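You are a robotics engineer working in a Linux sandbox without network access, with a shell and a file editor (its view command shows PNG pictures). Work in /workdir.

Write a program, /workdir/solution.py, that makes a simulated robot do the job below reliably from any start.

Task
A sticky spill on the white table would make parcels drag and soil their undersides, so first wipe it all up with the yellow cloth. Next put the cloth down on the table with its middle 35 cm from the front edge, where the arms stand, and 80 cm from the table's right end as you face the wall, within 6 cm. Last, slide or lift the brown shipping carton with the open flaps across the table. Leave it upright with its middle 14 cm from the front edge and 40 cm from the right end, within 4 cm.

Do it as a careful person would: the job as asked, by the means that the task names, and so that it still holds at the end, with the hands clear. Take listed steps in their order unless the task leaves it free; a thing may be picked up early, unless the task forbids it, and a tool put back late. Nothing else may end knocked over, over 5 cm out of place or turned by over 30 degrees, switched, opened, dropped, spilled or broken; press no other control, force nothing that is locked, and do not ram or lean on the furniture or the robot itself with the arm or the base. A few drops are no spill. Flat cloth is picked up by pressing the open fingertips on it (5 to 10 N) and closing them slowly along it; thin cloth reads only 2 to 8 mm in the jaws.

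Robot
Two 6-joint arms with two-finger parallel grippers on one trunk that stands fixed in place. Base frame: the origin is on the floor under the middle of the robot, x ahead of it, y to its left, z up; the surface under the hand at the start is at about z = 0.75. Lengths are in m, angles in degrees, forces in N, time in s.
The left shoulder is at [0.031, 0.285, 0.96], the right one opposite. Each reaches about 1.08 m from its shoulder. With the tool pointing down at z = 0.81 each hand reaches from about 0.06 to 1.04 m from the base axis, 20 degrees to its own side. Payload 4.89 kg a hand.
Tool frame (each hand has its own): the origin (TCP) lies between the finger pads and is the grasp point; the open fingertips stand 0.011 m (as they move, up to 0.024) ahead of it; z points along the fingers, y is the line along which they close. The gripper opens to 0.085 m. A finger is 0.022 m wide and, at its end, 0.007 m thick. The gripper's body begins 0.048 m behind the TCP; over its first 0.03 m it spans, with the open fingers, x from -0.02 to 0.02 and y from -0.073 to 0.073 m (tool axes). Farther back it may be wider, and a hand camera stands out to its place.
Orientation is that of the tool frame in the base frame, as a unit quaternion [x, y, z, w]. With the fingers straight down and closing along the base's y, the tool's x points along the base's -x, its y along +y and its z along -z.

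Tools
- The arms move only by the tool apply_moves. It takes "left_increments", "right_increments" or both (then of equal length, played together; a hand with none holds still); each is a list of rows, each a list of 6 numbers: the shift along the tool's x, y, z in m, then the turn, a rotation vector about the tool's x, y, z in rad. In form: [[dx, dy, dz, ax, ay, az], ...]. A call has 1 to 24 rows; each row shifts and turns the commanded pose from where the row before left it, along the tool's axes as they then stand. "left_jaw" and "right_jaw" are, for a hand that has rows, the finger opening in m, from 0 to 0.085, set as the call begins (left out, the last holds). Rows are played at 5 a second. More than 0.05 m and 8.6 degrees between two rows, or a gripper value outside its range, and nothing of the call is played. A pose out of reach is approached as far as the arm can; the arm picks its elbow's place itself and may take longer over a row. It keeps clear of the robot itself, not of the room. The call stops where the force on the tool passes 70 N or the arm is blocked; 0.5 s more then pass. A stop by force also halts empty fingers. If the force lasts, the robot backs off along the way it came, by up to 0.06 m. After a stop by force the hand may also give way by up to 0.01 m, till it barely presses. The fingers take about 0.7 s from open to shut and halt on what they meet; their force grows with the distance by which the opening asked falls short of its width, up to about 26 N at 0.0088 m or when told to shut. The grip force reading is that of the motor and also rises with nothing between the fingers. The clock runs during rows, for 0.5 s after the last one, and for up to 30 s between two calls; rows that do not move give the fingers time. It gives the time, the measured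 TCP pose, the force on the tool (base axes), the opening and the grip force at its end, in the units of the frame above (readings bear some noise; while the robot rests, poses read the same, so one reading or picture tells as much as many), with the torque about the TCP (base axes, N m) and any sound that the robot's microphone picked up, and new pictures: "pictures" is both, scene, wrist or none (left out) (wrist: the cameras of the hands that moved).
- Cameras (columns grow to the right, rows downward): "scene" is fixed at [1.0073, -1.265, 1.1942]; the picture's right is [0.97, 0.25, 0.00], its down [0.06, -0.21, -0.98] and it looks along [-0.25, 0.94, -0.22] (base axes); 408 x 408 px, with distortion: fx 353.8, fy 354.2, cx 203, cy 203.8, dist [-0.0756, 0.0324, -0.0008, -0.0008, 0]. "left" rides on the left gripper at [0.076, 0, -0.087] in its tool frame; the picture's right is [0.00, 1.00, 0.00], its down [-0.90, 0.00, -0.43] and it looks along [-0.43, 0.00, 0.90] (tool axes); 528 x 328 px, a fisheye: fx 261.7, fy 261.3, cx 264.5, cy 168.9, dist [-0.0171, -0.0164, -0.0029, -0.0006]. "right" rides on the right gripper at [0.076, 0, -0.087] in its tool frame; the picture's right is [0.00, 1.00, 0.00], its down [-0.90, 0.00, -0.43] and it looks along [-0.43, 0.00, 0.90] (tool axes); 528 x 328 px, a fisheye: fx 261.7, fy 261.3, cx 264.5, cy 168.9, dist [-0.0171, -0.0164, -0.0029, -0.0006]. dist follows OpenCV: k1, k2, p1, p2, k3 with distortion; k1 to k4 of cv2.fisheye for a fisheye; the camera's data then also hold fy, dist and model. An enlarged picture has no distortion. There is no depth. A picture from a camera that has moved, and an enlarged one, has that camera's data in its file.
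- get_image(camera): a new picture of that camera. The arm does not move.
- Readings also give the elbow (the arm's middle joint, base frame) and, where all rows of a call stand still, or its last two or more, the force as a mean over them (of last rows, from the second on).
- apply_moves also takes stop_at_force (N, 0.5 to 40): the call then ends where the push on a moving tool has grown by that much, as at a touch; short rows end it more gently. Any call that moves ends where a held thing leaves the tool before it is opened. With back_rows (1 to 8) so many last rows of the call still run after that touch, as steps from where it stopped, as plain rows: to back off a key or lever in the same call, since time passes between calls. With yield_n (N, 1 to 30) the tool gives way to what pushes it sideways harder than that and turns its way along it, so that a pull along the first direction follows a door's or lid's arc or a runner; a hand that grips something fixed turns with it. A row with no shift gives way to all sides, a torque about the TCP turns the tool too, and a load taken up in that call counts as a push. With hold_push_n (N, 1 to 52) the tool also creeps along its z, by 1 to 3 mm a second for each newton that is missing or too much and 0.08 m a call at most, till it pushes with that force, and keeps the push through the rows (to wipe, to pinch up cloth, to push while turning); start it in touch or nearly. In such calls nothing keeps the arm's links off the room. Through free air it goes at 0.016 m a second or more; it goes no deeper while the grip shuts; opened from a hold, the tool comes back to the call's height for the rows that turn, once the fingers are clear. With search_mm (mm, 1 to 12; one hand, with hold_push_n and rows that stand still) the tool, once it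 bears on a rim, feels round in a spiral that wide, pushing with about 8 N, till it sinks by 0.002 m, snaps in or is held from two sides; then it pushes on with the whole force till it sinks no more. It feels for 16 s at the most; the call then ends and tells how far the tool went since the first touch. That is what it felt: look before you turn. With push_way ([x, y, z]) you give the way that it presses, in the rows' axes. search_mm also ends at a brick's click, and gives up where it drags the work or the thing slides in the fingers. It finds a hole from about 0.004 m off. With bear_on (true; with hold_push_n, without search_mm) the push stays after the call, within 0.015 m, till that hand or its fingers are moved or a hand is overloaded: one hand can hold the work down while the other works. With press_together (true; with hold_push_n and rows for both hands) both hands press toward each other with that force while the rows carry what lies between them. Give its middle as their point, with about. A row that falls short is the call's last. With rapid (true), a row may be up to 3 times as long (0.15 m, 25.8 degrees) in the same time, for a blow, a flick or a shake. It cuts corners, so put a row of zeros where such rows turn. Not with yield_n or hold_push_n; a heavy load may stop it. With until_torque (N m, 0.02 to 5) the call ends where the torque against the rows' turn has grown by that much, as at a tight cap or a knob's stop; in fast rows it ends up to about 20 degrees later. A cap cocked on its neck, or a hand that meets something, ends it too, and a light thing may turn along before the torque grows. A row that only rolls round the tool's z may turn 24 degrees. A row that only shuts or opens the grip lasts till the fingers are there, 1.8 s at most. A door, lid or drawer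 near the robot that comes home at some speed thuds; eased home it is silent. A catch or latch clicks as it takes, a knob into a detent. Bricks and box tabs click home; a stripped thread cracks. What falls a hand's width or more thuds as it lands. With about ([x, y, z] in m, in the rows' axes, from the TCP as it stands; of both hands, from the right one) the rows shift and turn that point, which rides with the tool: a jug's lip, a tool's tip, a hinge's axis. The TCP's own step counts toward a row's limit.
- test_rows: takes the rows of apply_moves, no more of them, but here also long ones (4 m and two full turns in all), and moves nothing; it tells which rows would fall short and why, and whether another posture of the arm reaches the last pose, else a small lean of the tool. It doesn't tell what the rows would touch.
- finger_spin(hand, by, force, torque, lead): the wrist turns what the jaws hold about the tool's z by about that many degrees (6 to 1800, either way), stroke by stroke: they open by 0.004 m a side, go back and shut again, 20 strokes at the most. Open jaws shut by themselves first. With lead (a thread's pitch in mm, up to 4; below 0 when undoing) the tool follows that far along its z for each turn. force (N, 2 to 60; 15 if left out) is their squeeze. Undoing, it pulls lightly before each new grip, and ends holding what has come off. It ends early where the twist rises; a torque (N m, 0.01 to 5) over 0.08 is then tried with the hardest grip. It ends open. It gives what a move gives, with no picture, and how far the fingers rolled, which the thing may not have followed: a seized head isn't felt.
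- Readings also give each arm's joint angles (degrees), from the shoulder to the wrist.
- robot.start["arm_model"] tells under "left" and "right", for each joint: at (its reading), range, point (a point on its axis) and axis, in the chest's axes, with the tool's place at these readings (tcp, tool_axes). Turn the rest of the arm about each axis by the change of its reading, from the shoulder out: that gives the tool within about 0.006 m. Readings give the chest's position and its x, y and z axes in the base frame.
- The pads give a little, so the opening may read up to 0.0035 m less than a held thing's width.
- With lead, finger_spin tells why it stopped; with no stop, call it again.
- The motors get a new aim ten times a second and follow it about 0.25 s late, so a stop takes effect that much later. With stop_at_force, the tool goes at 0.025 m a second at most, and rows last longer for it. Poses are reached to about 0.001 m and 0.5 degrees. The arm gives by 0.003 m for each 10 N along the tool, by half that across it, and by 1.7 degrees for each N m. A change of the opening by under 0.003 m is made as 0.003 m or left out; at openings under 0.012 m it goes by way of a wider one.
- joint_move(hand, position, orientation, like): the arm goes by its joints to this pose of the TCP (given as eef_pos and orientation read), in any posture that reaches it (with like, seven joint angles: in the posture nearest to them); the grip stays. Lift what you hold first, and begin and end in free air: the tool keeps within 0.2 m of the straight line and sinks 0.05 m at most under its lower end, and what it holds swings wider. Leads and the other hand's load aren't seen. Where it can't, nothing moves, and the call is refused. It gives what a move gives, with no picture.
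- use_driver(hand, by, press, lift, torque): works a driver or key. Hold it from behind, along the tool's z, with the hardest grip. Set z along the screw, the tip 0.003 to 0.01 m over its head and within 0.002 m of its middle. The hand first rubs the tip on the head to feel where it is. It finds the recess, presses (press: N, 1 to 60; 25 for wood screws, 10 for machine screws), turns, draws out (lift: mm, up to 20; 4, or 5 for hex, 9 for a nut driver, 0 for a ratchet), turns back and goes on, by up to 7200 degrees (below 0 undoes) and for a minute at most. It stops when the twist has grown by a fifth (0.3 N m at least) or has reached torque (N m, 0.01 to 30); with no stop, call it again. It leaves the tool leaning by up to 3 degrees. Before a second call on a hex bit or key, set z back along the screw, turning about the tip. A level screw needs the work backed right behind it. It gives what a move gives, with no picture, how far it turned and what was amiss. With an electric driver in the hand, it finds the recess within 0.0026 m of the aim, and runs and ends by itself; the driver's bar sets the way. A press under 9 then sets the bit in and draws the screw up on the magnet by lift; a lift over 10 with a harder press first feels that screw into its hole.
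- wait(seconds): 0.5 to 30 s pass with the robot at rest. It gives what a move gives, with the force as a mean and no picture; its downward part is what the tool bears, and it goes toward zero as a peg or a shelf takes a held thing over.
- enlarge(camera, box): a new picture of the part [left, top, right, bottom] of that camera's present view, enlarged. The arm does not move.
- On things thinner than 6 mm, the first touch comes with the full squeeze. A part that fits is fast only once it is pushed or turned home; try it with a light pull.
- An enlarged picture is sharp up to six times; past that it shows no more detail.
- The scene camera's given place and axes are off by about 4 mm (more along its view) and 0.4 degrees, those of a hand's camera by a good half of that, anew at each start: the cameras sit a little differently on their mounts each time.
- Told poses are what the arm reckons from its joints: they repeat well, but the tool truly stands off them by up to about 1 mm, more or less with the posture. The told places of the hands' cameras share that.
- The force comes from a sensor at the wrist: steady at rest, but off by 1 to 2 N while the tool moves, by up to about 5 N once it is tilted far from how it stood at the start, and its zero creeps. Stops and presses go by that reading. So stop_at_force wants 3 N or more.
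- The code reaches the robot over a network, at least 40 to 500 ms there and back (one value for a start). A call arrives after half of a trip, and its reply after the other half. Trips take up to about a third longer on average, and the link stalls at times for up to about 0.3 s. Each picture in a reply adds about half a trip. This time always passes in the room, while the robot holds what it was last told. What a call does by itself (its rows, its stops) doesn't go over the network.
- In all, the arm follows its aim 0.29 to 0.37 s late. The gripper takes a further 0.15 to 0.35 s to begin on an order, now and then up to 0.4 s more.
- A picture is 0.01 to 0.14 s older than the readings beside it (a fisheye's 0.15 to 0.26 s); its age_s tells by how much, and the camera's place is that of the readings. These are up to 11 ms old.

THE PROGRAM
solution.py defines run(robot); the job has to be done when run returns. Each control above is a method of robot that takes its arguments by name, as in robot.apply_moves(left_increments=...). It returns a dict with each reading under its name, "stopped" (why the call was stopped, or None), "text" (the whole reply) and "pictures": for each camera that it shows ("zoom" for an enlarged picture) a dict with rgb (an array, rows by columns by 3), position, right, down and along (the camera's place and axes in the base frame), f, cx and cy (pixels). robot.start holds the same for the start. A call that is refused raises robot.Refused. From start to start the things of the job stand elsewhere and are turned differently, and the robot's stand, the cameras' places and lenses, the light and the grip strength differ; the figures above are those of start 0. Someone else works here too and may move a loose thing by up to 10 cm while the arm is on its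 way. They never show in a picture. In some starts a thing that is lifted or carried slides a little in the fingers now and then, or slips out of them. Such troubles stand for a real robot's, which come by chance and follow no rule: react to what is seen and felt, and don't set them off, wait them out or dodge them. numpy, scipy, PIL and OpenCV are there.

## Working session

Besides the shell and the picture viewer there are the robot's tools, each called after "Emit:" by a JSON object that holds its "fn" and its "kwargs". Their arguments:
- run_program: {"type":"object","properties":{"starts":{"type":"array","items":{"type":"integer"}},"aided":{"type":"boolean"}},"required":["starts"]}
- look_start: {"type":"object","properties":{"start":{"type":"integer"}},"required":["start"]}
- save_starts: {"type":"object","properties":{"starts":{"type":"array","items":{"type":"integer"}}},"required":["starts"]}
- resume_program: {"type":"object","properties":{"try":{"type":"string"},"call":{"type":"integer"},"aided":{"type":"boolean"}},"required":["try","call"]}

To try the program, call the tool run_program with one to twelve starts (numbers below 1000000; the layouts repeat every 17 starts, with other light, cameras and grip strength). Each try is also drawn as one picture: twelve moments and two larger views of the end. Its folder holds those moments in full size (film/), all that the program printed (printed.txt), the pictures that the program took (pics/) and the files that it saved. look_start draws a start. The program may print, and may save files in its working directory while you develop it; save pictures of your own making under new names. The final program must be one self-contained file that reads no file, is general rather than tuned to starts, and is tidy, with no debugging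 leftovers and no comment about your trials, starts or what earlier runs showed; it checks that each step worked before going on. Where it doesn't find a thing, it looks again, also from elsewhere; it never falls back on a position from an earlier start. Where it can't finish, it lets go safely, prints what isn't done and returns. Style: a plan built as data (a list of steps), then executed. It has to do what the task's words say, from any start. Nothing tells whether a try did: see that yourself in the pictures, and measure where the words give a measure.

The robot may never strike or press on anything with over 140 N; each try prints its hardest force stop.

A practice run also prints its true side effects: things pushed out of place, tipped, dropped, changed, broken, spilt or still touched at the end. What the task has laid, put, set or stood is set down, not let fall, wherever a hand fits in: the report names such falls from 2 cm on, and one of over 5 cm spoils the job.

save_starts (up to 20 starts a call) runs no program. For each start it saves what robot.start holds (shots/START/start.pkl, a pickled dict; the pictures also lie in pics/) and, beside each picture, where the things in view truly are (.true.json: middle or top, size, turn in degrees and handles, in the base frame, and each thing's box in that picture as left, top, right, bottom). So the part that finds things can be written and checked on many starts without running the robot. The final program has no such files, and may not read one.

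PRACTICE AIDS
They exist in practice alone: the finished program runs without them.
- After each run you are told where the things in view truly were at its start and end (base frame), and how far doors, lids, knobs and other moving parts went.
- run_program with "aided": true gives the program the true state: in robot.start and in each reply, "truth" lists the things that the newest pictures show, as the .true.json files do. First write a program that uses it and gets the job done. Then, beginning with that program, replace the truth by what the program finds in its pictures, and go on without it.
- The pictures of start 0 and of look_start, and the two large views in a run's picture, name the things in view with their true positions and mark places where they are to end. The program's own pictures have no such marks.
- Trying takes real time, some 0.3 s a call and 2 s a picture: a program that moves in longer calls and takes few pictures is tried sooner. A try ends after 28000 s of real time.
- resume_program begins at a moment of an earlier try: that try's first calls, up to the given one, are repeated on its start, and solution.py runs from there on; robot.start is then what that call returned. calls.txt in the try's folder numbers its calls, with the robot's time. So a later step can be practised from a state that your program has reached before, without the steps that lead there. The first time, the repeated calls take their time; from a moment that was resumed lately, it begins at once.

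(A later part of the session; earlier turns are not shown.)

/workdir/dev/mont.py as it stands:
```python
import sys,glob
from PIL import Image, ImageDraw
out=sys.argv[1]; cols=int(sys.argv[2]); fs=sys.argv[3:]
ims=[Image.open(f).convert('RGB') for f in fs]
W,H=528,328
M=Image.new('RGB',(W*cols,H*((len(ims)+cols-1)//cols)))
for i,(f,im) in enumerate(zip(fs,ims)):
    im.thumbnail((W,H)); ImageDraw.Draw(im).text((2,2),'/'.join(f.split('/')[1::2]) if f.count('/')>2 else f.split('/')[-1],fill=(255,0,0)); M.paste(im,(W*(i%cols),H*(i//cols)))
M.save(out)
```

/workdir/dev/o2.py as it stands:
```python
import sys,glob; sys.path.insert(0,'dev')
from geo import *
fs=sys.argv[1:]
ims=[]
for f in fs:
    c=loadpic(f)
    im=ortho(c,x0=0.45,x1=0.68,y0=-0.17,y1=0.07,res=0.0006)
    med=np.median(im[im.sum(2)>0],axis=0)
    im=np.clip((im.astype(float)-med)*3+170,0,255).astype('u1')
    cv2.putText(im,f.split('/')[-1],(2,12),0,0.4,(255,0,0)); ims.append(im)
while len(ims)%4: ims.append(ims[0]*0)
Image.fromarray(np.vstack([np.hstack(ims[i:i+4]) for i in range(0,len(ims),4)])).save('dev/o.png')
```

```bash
    """Which of the values lie in their densest band."""
    ordered = np.sort(values)
    counts = np.searchsorted(ordered, ordered + 2 * width) - np.arange(len(ordered))
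    return np.abs(values - ordered[counts.argmax()] - width) <= width


def find_table(views):
    front, end = (np.vstack([edge_points(view, axis) for view in views]) for axis in (0, 1))
    if min(len(front), len(end)) == 0:
        return None
    bands = (densest(front @ heading(yaw)) for yaw in np.arange(-20, 20.1, 0.5))
    front = front[max(bands, key=np.count_nonzero)]
    if np.ptp(front[:, 1]) < 0.5:
        return None
    yaw = -np.degrees(np.arctan(np.polyfit(front[:, 1], front[:, 0], 1)[0]))
    end = end[densest(end @ heading(yaw + 90))]
    if len(end) < 40:
        return None
    corner = [np.median(front @ heading(yaw)), np.median(end @ heading(yaw + 90))]
    return Table(turned(corner, yaw), yaw)


def fit_carton(view, table, guesses):
    """The carton whose outline best covers brown and spares white, from the best guesses on."""
    centre = np.int32((np.mean(guesses, axis=0)[:2] - ORIGIN) / CELL)
    window = tuple(slice(max(c - 150, 0), c + 150) for c in centre)
    gain = np.where(table.top, np.int8(view.brown) - np.int8(view.bare), 0)[window]

    def score(carton):
        return gain[carton.outline(view.eye, window)].sum()

    def refined(best):
        for step in (0.008, 0.004, 0.002, 0.001):
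            shifts = np.array(list(product((0, -step, step), repeat=3))) * [1, 1, 500]
            while (better := max((Carton(*(best + s)) for s in shifts), key=score)) != best:
                best = better
        return best

    return max(map(refined, sorted(guesses, key=score)[-3:]), key=score)


def find_carton(view, table):
    """The carton, where the view shows most of it and it has the right shape."""
    for part in blobs(view.brown & table.top, 0.012)[:3]:
        shrink = 1 - WALL_HEIGHT / (view.eye[2] - TABLE_Z)
        centre = view.eye[:2] + shrink * (middle(part) - view.eye[:2])
        carton = fit_carton(view, table, [Carton(*(centre + shift), yaw) for shift in
                                          offsets(0.04, 0.02) for yaw in range(0, 180, 15)])
        outline = carton.outline(view.eye)
        shown = outline & view.seen & table.top
        if area(shown) > 0.7 * area(outline) and overlap(shown, part) > 0.75:
            return carton
    return None


def beside_carton(view, table, carton):
    """The part of the table that the view shows and the carton doesn't hide."""
    return view.seen & table.top & ~grown(carton.outline(view.eye), 0.008)


def find_cloth(view, table, carton):
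    """The cells of the cloth, which is yellow when dry and deep orange when wet."""
    coloured = view.yellow | (view.warm & (view.sat > 0.54) & (view.val > 0.3))
    coloured = ndimage.binary_closing(coloured, iterations=2) & beside_carton(view, table, carton)
    for part in blobs(ndimage.binary_opening(coloured, iterations=2), 0.003):
        if area(part) < 0.04 and np.median(view.val[part]) > 0.42:
            return ndimage.binary_fill_holes(part)
    return None


def find_spill(views, table, carton):
    """The cells of the largest tan patch that lies flat: two views show it in one place."""
    masks = [view.warm & (view.hue < 37) & (view.val > 0.55) for view in views]
    shown = [beside_carton(view, table, carton) for view in views]
    found = []
    for view, mask, clear in zip(views, masks, shown):
        for part in blobs(ndimage.binary_opening(mask & clear), 0.0003):
            around = grown(part, 0.012)
            tan = np.median(view.hue[part]) < 35 and np.median(view.sat[part]) < 0.56
            flat = any(overlap(part, other & around) > 0.55
                       for other in masks if other is not mask)
            if tan and flat and np.mean(clear[around]) > 0.9:
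                found.append(ndimage.binary_fill_holes(part))
    return max(found, key=area, default=None)


def find_stains(view, region):
    """The cells in the region that are more orange than the table around them."""
    level = np.uint8(np.clip(view.tint * 400 + 128, 0, 255))
    lift = (np.float32(level) - cv2.medianBlur(level, 17)) / 400
    tinted = view.seen & ((lift > 0.04) | (view.tint > 0.12))
    stains = np.zeros_like(region)
    for part in blobs(tinted & grown(region, 0.01), 3 * CELL ** 2):
        if np.mean(region[part]) > 0.9:
            stains |= part
    return stains


def free_distance(views, table, carton):
    """For each cell, how far it is to the nearest thing other than the carton."""
    shown = np.any([beside_carton(view, table, carton) for view in views], axis=0)
    taken = shown & ~np.any([view.bare for view in views], axis=0)
    taken = np.any([np.zeros_like(taken), *blobs(taken, 5 * CELL ** 2)], axis=0)
    return cv2.distanceTransform(np.uint8(~taken), cv2.DIST_L2, 5) * CELL


# ----------------------------------------------------------------------- motion

class Arms:
    """Moves the hands through poses in the base frame and keeps the last readings."""

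    def __init__(self, robot):
        self.robot, self.reading = robot, robot.start
        chest = np.array(robot.start["chest position"])
        self.shoulder = {hand: chest + robot.start["arm_model"][hand]["point"][0] for hand in HANDS}
        self.holds = dict.fromkeys(HANDS)

    def frame(self, hand):
        return (np.array(self.reading[f"{hand}_eef_pos"], float),
                Rotation.from_quat(self.reading[f"{hand}_orientation"]))

    def pose(self, hand):
        position, orientation = self.frame(hand)
        yaw = bearing(orientation.apply([-1, 0, 0]))
        return np.r_[position, wrapped(yaw, self.azimuth(hand, position))]

    def opening(self, hand):
        return self.reading[f"{hand}_gripper_width"]

    def grips(self, hand):
        return 0.001 < self.opening(hand) < 0.02

    def azimuth(self, hand, point):
        return bearing(np.asarray(point)[:2] - self.shoulder[hand][:2])

    def stretch(self, hand, point, z):
        """The share of its length that the arm needs for this place of the TCP."""
        out = np.sqrt(max(distance(point, self.shoulder[hand]) ** 2 - ARM_OFFSET ** 2, 0))
        return np.hypot(out - WRIST_IN, z + WRIST_UP - self.shoulder[hand][2]) / ARM_SPAN

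    def within_reach(self, hand, point, z):
        """The point, drawn toward the shoulder as far as the arm's length asks."""
        point = np.array(point[:2], float)
        while self.stretch(hand, point, z) > MAX_STRETCH - 0.005:
            point -= 0.005 * heading(self.azimuth(hand, point))
        return point

    def can_turn(self, hand, point, yaw):
        return abs(yaw - self.azimuth(hand, point)) <= MAX_TWIST

    def rows(self, hand, poses, step):
        """Increments in the tool's own axes that lead through the poses."""
        position, orientation = self.frame(hand)
        rows, start = [], self.pose(hand)
        for end in np.asarray(poses, float):
            count = max(np.linalg.norm(end[:3] - start[:3]) / step, abs(end[3] - start[3]) / ROW_TURN)
            for pose in np.linspace(start, end, max(int(np.ceil(count)), 1) + 1)[1:]:
                turn = (orientation.inv() * pointing_down(pose[3])).as_rotvec()
                turn *= min(1.0, np.radians(ROW_TURN + 0.4) / max(np.linalg.norm(turn), 1e-9))
                rows.append([*orientation.inv().apply(pose[:3] - position), *turn])
                position, orientation = pose[:3], orientation * Rotation.from_rotvec(turn)
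            start = end
        return np.array(rows).tolist()

    def play(self, hand, rows, **options):
        """Plays rows. True if they ended at a touch that was asked for; other stops raise."""
        for first in range(0, len(rows), MAX_ROWS):
            self.reading = self.robot.apply_moves(
                **{f"{hand}_increments": rows[first:first + MAX_ROWS]}, **options)
            if self.holds[hand] and not self.grips(hand):
                lost, self.holds[hand] = self.holds[hand], None
                raise Trouble(f"the {lost} has left the {hand} hand")
            if self.reading["stopped"]:
                if "stop_at_force" not in options:
                    raise Trouble(self.reading["stopped"])
                return True
        return False

    def move(self, hand, poses, step=FAST, **options):
        """Moves through the poses. True if it ended at a touch."""
        if self.play(hand, self.rows(hand, poses, step), **options):
            return True
        if distance(self.pose(hand), poses[-1]) > 0.02:
            raise Trouble(f"the {hand} hand fell short of its aim")
        return False

    def to_height(self, hand, z, step=FAST, **options):
        x, y, _, yaw = self.pose(hand)
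        return self.move(hand, [(x, y, z, yaw)], step, **options)

    def rest(self, hand, rows, jaw=None, **options):
        if jaw is not None:
            options[f"{hand}_jaw"] = jaw
        self.play(hand, [[0.0] * 6] * rows, **options)

    def release(self, hand):
        self.holds[hand] = None
        for jaw in (0.03, JAW_OPEN):
            self.rest(hand, 3, jaw)

    def travel(self, hand, pose):
        """Takes an empty hand to the pose, above everything that stands on the table."""
        if self.opening(hand) < JAW_OPEN - 0.005:
            self.release(hand)
        here, poses = self.pose(hand), [pose]
        if pose[2] < TRAVEL_Z:
            poses.insert(0, (*self.within_reach(hand, pose, TRAVEL_Z), TRAVEL_Z, pose[3]))
        if here[2] < TRAVEL_Z - 0.005:
            poses.insert(0, (*self.within_reach(hand, here, TRAVEL_Z), TRAVEL_Z, here[3]))
        self.move(hand, poses)

    def park(self, hand):
        if np.linalg.norm(self.pose(hand)[:3] - PARK[hand][:3]) > 0.02:
            self.travel(hand, PARK[hand])

    def make_way_for(self, hand):
        self.park(HANDS[1 - HANDS.index(hand)])

    def view(self, hand):
        """A picture taken once the hand has come to rest."""
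        self.rest(hand, 1, pictures="wrist")
        picture = self.reading["pictures"][hand]
        return View(picture, own_hand(picture, *self.frame(hand), self.opening(hand),
                                      self.holds[hand] == "cloth"))

    def look_at(self, point, z=LOOK_Z):
        """A view from above the point, by the nearer hand."""
        hand = min(HANDS, key=lambda h: distance(point, self.shoulder[h]))
        self.make_way_for(hand)
        self.travel(hand, (*self.within_reach(hand, point, z), z, 0.0))
        return self.view(hand)


# -------------------------------------------------------------------- the steps

class Job:
    """What is known of the table and its things, and the steps that change it."""

    def __init__(self, robot):
        self.arms = Arms(robot)
        self.table = self.carton = None
        self.cloth = None       # its middle, where it was last seen lying
        self.stains = None      # the cells that still have to be wiped
        self.wiped = None       # the cells that the cloth has been over
        self.free = None        # each cell's distance from the things around
        self.hand = None        # the hand for the cloth

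    # Finding things.

    def search(self, find, what, near=None):
        """Looks from one place after another till `find` makes something of the views."""
        shifts = [] if near is None else [(0, 0), (-0.07, 0.07), (0.07, -0.07)]
        for shift in shifts:
            found = find([self.arms.look_at(near + shift)])
            if found is not None:
                return found
        views = []
        for places in SEARCH:
            for hand in sorted(HANDS, key=lambda h: abs(self.arms.pose(h)[1])):
                self.arms.travel(hand, (*places[HANDS.index(hand)], LOOK_Z, 0.0))
            views += [self.arms.view(hand) for hand in HANDS]
            found = find(views)
            if found is not None:
                return found
        raise Trouble(f"can't find {what}")

    def carton_in(self, views):
        cartons = (find_carton(view, self.table) for view in reversed(views))
        return next((carton for carton in cartons if carton is not None), None)

    def cloth_in(self, views):
        """The cloth's middle, from the newest view that shows all of it."""
        for view in reversed(views):
            cloth = find_cloth(view, self.table, self.carton)
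            if cloth is not None and np.mean(view.seen[grown(cloth, 0.008)]) > 0.97:
                return middle(cloth)
        return None

    def everything_in(self, views):
        self.table = find_table(views)
        self.carton = self.table and self.carton_in(views)
        if self.carton is None:
            return None
        self.cloth = self.cloth_in(views)
        self.stains = find_spill(views, self.table, self.carton)
        return None if self.cloth is None or self.stains is None else views

    def survey(self):
        views = self.search(self.everything_in, "the table's edges, carton, cloth and spill")
        self.wiped = np.zeros_like(self.stains)
        goal = self.table.place(*CLOTH_GOAL)
        self.free = free_distance([*views, self.arms.look_at(goal)], self.table, self.carton)
        places = (self.cloth, middle(self.stains), goal)
        self.hand = min(HANDS, key=lambda h: max(self.arms.stretch(h, p, CARRY_Z) for p in places))
        print(f"table corner {self.table.corner.round(3)}, cloth {self.cloth.round(3)}, spill "
              f"{middle(self.stains).round(3)}, carton {np.round(self.carton, 3)}")

    # The cloth.

    def roomy_yaw(self, hand, points, like):
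        """A yaw that keeps a low hand clear of the carton at the points, near `like`."""
        points = np.atleast_2d(points)
        yaws = [yaw for yaw in range(-180, 181, 15) if self.arms.can_turn(hand, points[0], yaw)]
        return float(max(yaws, key=lambda yaw: np.minimum(self.carton.room(points, yaw), 0.015).mean()
                         - 2e-5 * abs(yaw - like)))

    def carry(self, hand, point, yaw):
        """Takes the cloth to above the point, hanging just clear of the table."""
        arms = self.arms
        arms.to_height(hand, CARRY_Z, GENTLE)
        start, end = arms.pose(hand), np.array([*point, CARRY_Z, yaw])
        count = max(distance(start, end) / 0.015, abs(yaw - start[3]) / 6)
        poses = np.linspace(start, end, int(count) + 2)[1:]
        for pose in poses:
            pose[:2] = self.carton.avoided(pose[:2], pose[3])
        if np.linalg.norm(np.diff(np.vstack([start, poses])[:, :2], axis=0), axis=1).max() > 0.06:
            over = TABLE_Z + FLAP_TOP + 0.13
            poses = [(*arms.within_reach(hand, p, over), over, p[3]) for p in (start, end)] + [end]
        arms.move(hand, poses, GENTLE)

    def touch_table(self, hand, tip):
        self.arms.to_height(hand, TABLE_Z + tip + 0.025, GENTLE)
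        if not self.arms.to_height(hand, TABLE_Z + tip - 0.02, CREEP, stop_at_force=TOUCH_N):
            raise Trouble("the fingers did not meet the table")

    def pinch_cloth(self, hand):
        """Presses the open fingertips on the cloth's middle, shuts them and lifts it."""
        arms = self.arms
        yaw = self.roomy_yaw(hand, self.cloth, 0.0)
        aim = self.carton.avoided(self.cloth, yaw)
        arms.make_way_for(hand)
        arms.travel(hand, (*aim, CARRY_Z, yaw))
        above = arms.view(hand)
        cloth = find_cloth(above, self.table, self.carton)
        if cloth is None or distance(middle(cloth), self.cloth) > 0.02:
            raise Trouble("the cloth is no longer where it was")
        self.touch_table(hand, TIP_OPEN)
        below = arms.view(hand)
        if np.mean(below.warm[cloth & below.seen]) < 0.8:
            raise Trouble("the cloth is not under the fingers")
        arms.rest(hand, 3, hold_push_n=PINCH_N)
        for jaw in (0.07, 0.055, 0.04, 0.025, 0.01, 0.0):
            arms.rest(hand, 2, jaw, hold_push_n=PINCH_N)
        if not arms.grips(hand):
            raise Trouble("the fingers shut on nothing")
        arms.holds[hand] = "cloth"
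        arms.to_height(hand, CARRY_Z, GENTLE)

    def lay_cloth(self, hand, point, leeway):
        """Lays the cloth down on the freest spot within the leeway of the point."""
        arms = self.arms
        spots = [p for p in point + offsets(leeway, 0.005)
                 if arms.stretch(hand, p, CARRY_Z) <= MAX_STRETCH]
        if not spots:
            raise Trouble("the cloth's place is out of reach")
        spot = max(spots, key=lambda p: min(value_at(self.free, p), self.carton.gap(p), 0.09)
                   - 0.3 * distance(p, point))
        yaw = self.roomy_yaw(hand, spot, arms.pose(hand)[3])
        self.carry(hand, self.carton.avoided(spot, yaw), yaw)
        self.set_down(hand)

    def set_down(self, hand):
        """Lowers the cloth till it lies on the table, unpressed, and lets go of it."""
        self.arms.to_height(hand, TABLE_Z + TIP_SHUT + 0.025, SLOW)
        self.arms.to_height(hand, TABLE_Z + TIP_SHUT + 0.005, CREEP, stop_at_force=TOUCH_N)
        self.cloth = self.arms.pose(hand)[:2]
        self.arms.release(hand)
        self.arms.to_height(hand, CARRY_Z, GENTLE)

    def find_cloth_again(self):
        self.cloth = self.search(self.cloth_in, "the cloth", self.cloth)

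    def take_cloth(self):
        arms, hand = self.arms, self.hand
        if arms.holds[hand] == "cloth":
            return
        self.find_cloth_again()
        if arms.stretch(hand, self.cloth, CARRY_Z) > MAX_STRETCH:
            other = HANDS[1 - HANDS.index(hand)]
            nearer = arms.within_reach(hand, self.cloth, TRAVEL_Z + 0.07)
            self.pinch_cloth(other)
            self.lay_cloth(other, nearer, 0.02)
            self.find_cloth_again()
        self.pinch_cloth(hand)

    def has_cloth(self):
        return self.arms.holds[self.hand] == "cloth" and self.arms.grips(self.hand)

    def put_cloth_down(self):
        self.lay_cloth(self.hand, self.table.place(*CLOTH_GOAL), 0.025)

    def cloth_in_place(self):
        self.find_cloth_again()
        print(f"cloth at {self.table.measure(self.cloth).round(3)} from the front edge and right end")
        return distance(self.cloth, self.table.place(*CLOTH_GOAL)) <= CLOTH_MISS

    # The spill.

    def wipe(self):
        """Blots the stains, then wipes from outside them inward, so that nothing spreads."""
        if not self.stains.any():
            return
        arms, hand = self.arms, self.hand
        centre, radius = cv2.minEnclosingCircle(np.float32(GRID[self.stains]))
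        centre, radius = np.array(centre), max(radius + 0.012, 0.025)
        start = bearing(self.carton.middle - centre)
        spirals = [inward_spiral(centre, radius, start, sense) for sense in (1, -1)]
        yaw = self.roomy_yaw(hand, spirals[0][:45], 0.0)
        self.wiped |= np.linalg.norm(GRID - centre, axis=-1) < radius
        if area(self.stains) > 0.001:
            self.carry(hand, self.carton.avoided(middle(self.stains), yaw), yaw)
            self.touch_table(hand, TIP_SHUT)
            arms.rest(hand, MAX_ROWS, hold_push_n=WIPE_N)
        for spiral in spirals:
            points = [self.carton.avoided(point, yaw) for point in spiral]
            self.carry(hand, points[0], yaw)
            self.touch_table(hand, TIP_SHUT)
            z = arms.pose(hand)[2]
            arms.move(hand, [(*point, z, yaw) for point in points[1:]], GENTLE, hold_push_n=WIPE_N)

    def note_stains(self, view, apart):
        """Looks for what is left in and around the wiped place. True if nothing is."""
        region = grown(self.wiped, 0.07) & beside_carton(view, self.table, self.carton) & ~apart
        if np.mean(region[self.wiped]) < 0.7:
            raise Trouble("the wiped place is hidden")
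        self.stains = find_stains(view, region)
        print(f"stains left: {area(self.stains) * 1e4:.1f} cm2")
        return not self.stains.any()

    def spill_gone(self):
        """Holds the cloth aside, away from the carton, and looks past it."""
        if not self.stains.any():
            return True
        hand, centre = self.hand, middle(self.wiped)

        def merit(side):
            spot = centre + 0.18 * heading(side)
            return (self.arms.stretch(hand, spot, CARRY_Z) <= MAX_STRETCH,
                    min(self.table.inside(spot), 0.08) + min(self.carton.gap(spot), 0.2)
                    - 1e-4 * abs(wrapped(side + 90, period=180)))

        side = max(range(-180, 180, 15), key=merit)
        spot = centre + 0.18 * heading(side)
        self.carry(hand, spot, wrapped(side + 90, self.arms.azimuth(hand, spot), 180))
        return self.note_stains(self.arms.view(hand), np.zeros_like(self.wiped))

    def table_clean(self):
        """Looks at the wiped place from straight above, now that nothing hides it."""
        view = self.arms.look_at(middle(self.wiped), TRAVEL_Z + 0.06)
        cloth = find_cloth(view, self.table, self.carton)
        return self.note_stains(view, np.zeros_like(self.wiped) if cloth is None else grown(cloth, 0.015))

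    # The carton.

    def find_carton_again(self):
        self.carton = self.search(self.carton_in, "the carton", self.carton.middle)

    def carton_route(self, free):
        """The way for the carton's middle that best keeps off other things and the edge."""
        table, carton = self.table, self.carton
        here, goal = table.measure(carton.middle), np.array(CARTON_GOAL)
        rim = subdivided(Carton.CORNERS[[0, 1, 2, 3, 0]] * CARTON_HALF, 0.01)
        body = turned(np.vstack([rim, rim * 0.66, rim * 0.33]), carton.yaw)
        routes = [[here, goal]] + [[here, (lane, here[1]), (lane, goal[1]), goal]
                                   for lane in goal[0] + np.arange(-0.05, 0.051, 0.01)]
        routes = [np.array([table.place(*point) for point in route]) for route in routes]

        def cost(route):
            points = subdivided(route, 0.01)
            room = value_at(free, points[:, None] + body).min(1)
            over = np.maximum(-table.inside(points[:, None] + body).min(1), 0)
            return (np.maximum(0.04 - room, 0) ** 2 + over ** 2).sum() + 2e-5 * len(points)

        return subdivided(min(routes, key=cost), 0.05)

    def carton_grip(self, route):
        """The hand, flap and yaw that take the carton farthest along the route, most easily."""
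        arms, grips = self.arms, []
        for hand, k in product(HANDS, range(4)):
            points = route + self.carton.flap(k)
            azimuth = np.mean([arms.azimuth(hand, point) for point in points[[0, -1]]])
            yaw = wrapped(bearing(self.carton.flap(k)) + 90, azimuth, 180)
            stretch = [arms.stretch(hand, point, TABLE_Z + FLAP_TOP + 0.03) for point in points]
            count = int(np.cumprod(np.less_equal(stretch, MAX_STRETCH)).sum())
            if count > 1:
                grips.append((count, -max(stretch[:count]), hand, k, yaw))
        if not grips:
            raise Trouble("the carton is out of reach")
        count, _, hand, k, yaw = max(grips)
        return hand, k, yaw, route[:count]

    def slide_carton(self):
        """Takes a flap between the fingers and slides the carton along on the table."""
        arms = self.arms
        self.find_carton_again()
        views = [arms.look_at(self.table.place(*CARTON_GOAL)), arms.look_at(self.carton.middle)]
        route = self.carton_route(free_distance(views, self.table, self.carton))
        hand, k, yaw, route = self.carton_grip(route)
        above = TABLE_Z + FLAP_TOP + 0.03
        arms.make_way_for(hand)
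        arms.travel(hand, (*(self.carton.middle + self.carton.flap(k)), above, yaw))
        seen = fit_carton(arms.view(hand), self.table, [self.carton])
        turn = wrapped(seen.yaw - self.carton.yaw)
        print("DBG", hand, k, yaw, route[[0, -1]], np.round(self.carton, 3), np.round(seen, 3))
        if distance(seen, self.carton) > 0.015 or abs(turn) > 10:
            raise Trouble("the carton is no longer where it was")
        if arms.to_height(hand, FLAP_GRIP_Z, CREEP, stop_at_force=TOUCH_N):
            raise Trouble("the hand met the carton too early")
        for jaw in (0.05, 0.025, 0.012, 0.0):
            arms.rest(hand, 2, jaw)
        if not arms.grips(hand):
            raise Trouble("the fingers missed the flap")
        arms.holds[hand] = "carton"
        z = arms.pose(hand)[2]
        arms.move(hand, [(*(point + self.carton.flap(k)), z, yaw) for point in route[1:]], SLOW)
        self.carton = Carton(*route[-1], self.carton.yaw)
        arms.release(hand)
        arms.to_height(hand, above, GENTLE)

    def carton_in_place(self):
        self.find_carton_again()
        place = self.table.measure(self.carton.middle)
        print(f"carton at {place.round(3)} from the front edge and right end")
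        return distance(place, CARTON_GOAL) <= CARTON_MISS

    # The end.

    def clear_hands(self):
        """Sets down whatever is held and takes both hands up and away."""
        for hand in sorted(HANDS, key=lambda h: self.arms.pose(h)[2]):
            if self.arms.holds[hand] == "cloth":
                self.set_down(hand)
            self.arms.park(hand)


# A step is done once its action has run and its check holds. If not, the plan
# goes back to the step named last, for at most `tries` goes at this step.
Step = namedtuple("Step", "name action check tries back_to")
PLAN = [
    Step("find the things", Job.survey, None, 2, "find the things"),
    Step("pick up the cloth", Job.take_cloth, Job.has_cloth, 8, "pick up the cloth"),
    Step("wipe up the spill", Job.wipe, Job.spill_gone, 8, "pick up the cloth"),
    Step("put the cloth down", Job.put_cloth_down, Job.cloth_in_place, 5, "pick up the cloth"),
    Step("see that the table is clean", None, Job.table_clean, 3, "pick up the cloth"),
    Step("slide the carton", Job.slide_carton, Job.carton_in_place, 8, "slide the carton"),
    Step("see that the cloth is still in place", None, Job.cloth_in_place, 2, "pick up the cloth"),
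    Step("clear the hands", Job.clear_hands, None, 3, "clear the hands"),
]


def attempt(robot, job, step):
    """Runs a step. Returns what went wrong, or None."""
    try:
        if step.action:
            step.action(job)
        if step.check and not step.check(job):
            return "the check failed"
    except (Trouble, robot.Refused) as trouble:
        return str(trouble)
    return None


def run(robot):
    job = Job(robot)
    names = [step.name for step in PLAN]
    failures = dict.fromkeys(names, 0)
    index = 0
    while index < len(PLAN):
        step = PLAN[index]
        fault = attempt(robot, job, step)
        print(f"{step.name}: {fault or 'done'}")
        if fault is None:
            index += 1
            continue
        failures[step.name] += 1
        if failures[step.name] >= step.tries:
            attempt(robot, job, PLAN[-1])
            print("Not done: " + "; ".join(names[index:-1] or names[-1:]))
            return
        index = names.index(step.back_to)
    print("The job is done.")
E
cat > dev/t1.py <<'E'
import sys,time; sys.path.insert(0,'dev'); sys.path.insert(0,'.')
from geo import load,truth
import solution as S, numpy as np, pickle
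from PIL import Image
from scipy.spatial.transform import Rotation
np.set_printoptions(precision=3,suppress=True,linewidth=200)
def views(d):
    return [S.View(d['pictures'][h],S.own_hand(d['pictures'][h],np.array(d[h+'_eef_pos']),Rotation.from_quat(d[h+'_orientation']),d[h+'_gripper_width'],False)) for h in S.HANDS]
def ev(tag,vs,s):
    th=truth(s); off=(np.array(th['white table top']['top'])-[0.93,0.27,0.75])[:2]
    t=time.time(); T=S.find_table(vs); out=f'{tag} '
    out+= 'T None ' if T is None else f'T {(T.corner-off-[0.39,-0.73])*1000//1} {T.yaw:.1f} '
    T=S.Table(off+[0.39,-0.73],0); tc=th['mailing carton']; C=S.Carton(*tc['centre'][:2],tc['yaw'])
    for v in vs:
        c=S.find_carton(v,T)
        out+='| C None ' if c is None else f'| C {(c.middle-C.middle)*1000//1} {S.wrapped(c.yaw-C.yaw,0,180):.0f} '
        cl=S.find_cloth(v,T,C)
        out+='cl None ' if cl is None else f'cl {(S.middle(cl)-th["polishing cloth"]["centre"][:2])*1000//1} '
    sp=S.find_spill(vs,T,C)
    out+='| sp None' if sp is None else f'| sp {(S.middle(sp)-off-[0.566,-0.055])*1000//1} {S.area(sp)*1e4:.0f}'
    print(out,f'{time.time()-t:.1f}s')
if __name__=='__main__':
    for s in (1,8):
        for d in pickle.load(open(f'runs/007_start{s}/survey.pkl','rb')): ev(f'sv{s}',views(d),s)
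    for s in range(37): ev(s,views(load(s)),s)
E
python3 dev/t1.py
```

```text
sv1 T [-1.  0.] -0.0 | C [-2. -5.] 0 cl [ -2. -10.] | C None cl [ 0. -2.] | sp [4. 1.] 38 0.6s
sv1 T [ 0. -1.] 0.0 | C [-2. -5.] -0 cl [-3. -9.] | C None cl [ 0. -2.] | sp [ 3. -2.] 39 0.3s
sv8 T [-3. -5.] -0.0 | C [-2. -6.] 0 cl [-3. -8.] | C [-2. -1.] -2 cl [-1. -4.] | sp [ 5. -1.] 37 0.5s
sv8 T [-1. -6.] 0.1 | C [-3. -4.] -1 cl [-3. -7.] | C None cl [ 1. -3.] | sp [ 2. -2.] 39 0.6s
0 T [ 2. -5.] -0.0 | C [-4. -3.] -2 cl [ 1. -2.] | C None cl [-2.  0.] | sp [-2.  4.] 40 0.6s
1 T [ 0. -1.] 0.1 | C [-2. -3.] -1 cl [17.  8.] | C None cl [ 0. -2.] | sp [3. 1.] 38 0.3s
2 T [4. 5.] -0.0 | C [-4. -3.] -2 cl [26. 16.] | C None cl [2. 1.] | sp None 0.5s
3 T [-3. -5.] -0.2 | C [-1. -2.] 0 cl [-1.  1.] | C None cl [-1.  0.] | sp [4. 3.] 38 0.6s
4 T [-3.  3.] -0.2 | C [-5. -1.] 0 cl [ 0. -3.] | C None cl [-1.  4.] | sp [5. 1.] 38 0.3s
5 T [-4. -8.] -0.2 | C None cl [-1. -9.] | C None cl [-1. -3.] | sp [4. 1.] 39 0.7s
6 T [-1.  0.] -0.1 | C [1. 0.] -1 cl [ 0. -2.] | C [-3. -6.] -2 cl [-1. -3.] | sp [5. 2.] 38 0.5s
7 T None | C None cl [19. 16.] | C None cl [ 7. -1.] | sp [4. 2.] 38 0.4s
8 T [ 0. -6.] 0.1 | C [-3. -6.] -0 cl [-4. -8.] | C [-2.  2.] -3 cl [-1. -5.] | sp [5. 0.] 37 0.5s
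9 T [-3.  5.] -0.2 | C [-1.  0.] 0 cl [ 1. -3.] | C [-5.  3.] -4 cl [-2.  1.] | sp [5. 1.] 38 0.6s
10 T [-5. -8.] -0.1 | C [-3.  0.] -0 cl [ 1. -6.] | C [-8.  2.] -1 cl [-2. -2.] | sp [2. 3.] 39 0.5s
11 T [-1.  2.] 0.1 | C [ 0. -1.] 0 cl [ 0. -4.] | C None cl [0. 2.] | sp [6. 5.] 39 0.7s
12 T None | C [ 1. -2.] -1 cl [28. 20.] | C None cl [ 2. -5.] | sp [ 7. -3.] 39 0.7s
13 T [ -8. -10.] -0.2 | C [ -3. -10.] 2 cl [-2. -5.] | C None cl [-5.  0.] | sp [0. 4.] 39 0.3s
14 T [-13.  -1.] -0.6 | C None cl [-4.  0.] | C None cl [-10.  -1.] | sp [-4.  2.] 38 0.6s
15 T None | C None cl [ 3. -1.] | C None cl [ 1. -2.] | sp [6. 1.] 38 0.3s
16 T [-1. -5.] -0.1 | C [3. 2.] 0 cl [5. 2.] | C None cl [ 0. -1.] | sp [5. 2.] 39 0.3s
17 T [ 0. -5.] -0.1 | C [-1. -1.] -0 cl [ 1. -3.] | C None cl [-1. -5.] | sp [ 4. -3.] 39 0.7s
18 T None | C [1. 3.] -1 cl [8. 1.] | C None cl [-3. -2.] | sp [ 2. -1.] 39 0.3s
19 T [-3. -8.] -0.0 | C [-5.  1.] -1 cl [3. 1.] | C [-1.  2.] -2 cl [-2. -1.] | sp [3. 3.] 40 0.5s
20 T [0. 2.] 0.0 | C [-1.  2.] 0 cl [1. 4.] | C None cl [-4.  0.] | sp None 0.3s
21 T None | C None cl [ 7. -2.] | C None cl [5. 0.] | sp [ 2. -2.] 41 0.3s
22 T [-5. -5.] -0.1 | C None cl [-2. -7.] | C None cl [-2.  1.] | sp [4. 7.] 40 0.7s
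23 T [ 0. -6.] 0.1 | C [-1.  1.] -1 cl [29. 24.] | C None cl [0. 0.] | sp [4. 5.] 39 0.8s
24 T [ -3. -10.] -0.1 | C [-2.  4.] 0 cl [  0. -10.] | C None cl [-1. -6.] | sp [ 5. -2.] 38 0.3s
25 T [ 0. -5.] -0.1 | C [ 0. -2.] -0 cl [ 1. -2.] | C [0. 1.] -4 cl [ 2. -4.] | sp None 0.5s
26 T [-2. -5.] -0.1 | C None cl None | C None cl [ 1. -1.] | sp [7. 4.] 39 0.6s
27 T [-5. -5.] -0.2 | C [-3.  2.] -0 cl [-1. -6.] | C None cl [ 1. -2.] | sp [5. 1.] 40 0.3s
28 T [-3. -2.] -0.2 | C [-3. -4.] -2 cl [15. 15.] | C None cl [-1. -1.] | sp [4. 2.] 39 0.7s
29 T [ 0. -1.] 0.2 | C None cl [-2. -3.] | C None cl [ 0. -1.] | sp [3. 2.] 40 0.7s
30 T [ 1. -1.] 0.3 | C None cl [ -3. -10.] | C None cl [0. 1.] | sp [5. 4.] 38 0.5s
31 T [ 4. -6.] 0.2 | C [ 4. -5.] 2 cl [6. 6.] | C None cl [ 2. -1.] | sp [6. 2.] 38 0.7s
32 T [-3.  4.] 0.0 | C [0. 1.] -0 cl [-1. -5.] | C None cl [-4.  4.] | sp [4. 1.] 39 0.7s
33 T [-3. -3.] -0.1 | C [-1. -9.] 0 cl [4. 5.] | C None cl [-1.  0.] | sp [4. 3.] 38 0.3s
34 T [5. 2.] 0.1 | C [ 2. -4.] 2 cl [ 3. -2.] | C None cl [ 3. -2.] | sp [8. 1.] 39 0.3s
35 T [-8.  2.] -0.2 | C [-6. -3.] -2 cl [-6. -1.] | C None cl [0. 1.] | sp [4. 2.] 38 0.3s
36 T [-3. -3.] 0.1 | C [-2. -2.] -0 cl [ 2. -5.] | C None cl [-2. -2.] | sp [3. 2.] 40 0.5s
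```

```bash
cd /workdir; cp solution.py dev/main.py; cat > dev/wrap.py <<'E'


_run = run
class _Log:
    def __init__(s, r): s.r=r; s.start=r.start; s.Refused=r.Refused; s.last={}; s.n=0; s.note(r.start)
    def note(s,o):
        for t in o.get('truth') or []:
            if 'centre' not in t: continue
            c=np.array(t['centre']); n=t['name']
            if n in s.last and np.abs(c-s.last[n]).max()>0.004 and 'flap' not in n: print('      TRUE',n,s.last[n],'->',c,t.get('yaw',''),t.get('tilt',''))
            if n not in s.last or np.abs(c-s.last[n]).max()>0.004: s.last[n]=c
    def apply_moves(s,**k):
        o=s.r.apply_moves(**k); s.n+=1
        h='left' if 'left_increments' in k else 'right'
        ex=[l for l in o['text'].split('\n') if not l.startswith(('left','right','time','chest','stopped'))]
        print(f"   #{s.n} t{o['time']} {h} n{len(k[h+'_increments'])}",{a:b for a,b in k.items() if 'incr' not in a},o[h+'_eef_pos'],'F',o[h+'_contact_force'],'w',o[h+'_gripper_width'],(o['stopped'] or '')[:150],ex or '')
        s.note(o); return o
def run(robot):
    log=_Log(robot)
    _run(log)
    import sys
    sys.stdout.flush(); print('.'*10)
E
cat > dev/mk.sh <<'E'
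#!/bin/bash
cd /workdir; if [ "$1" = dbg ]; then cat dev/main.py dev/wrap.py > solution.py; else cp dev/main.py solution.py; fi
E
chmod +x dev/mk.sh; dev/mk.sh dbg
```

```text
(no output)
```

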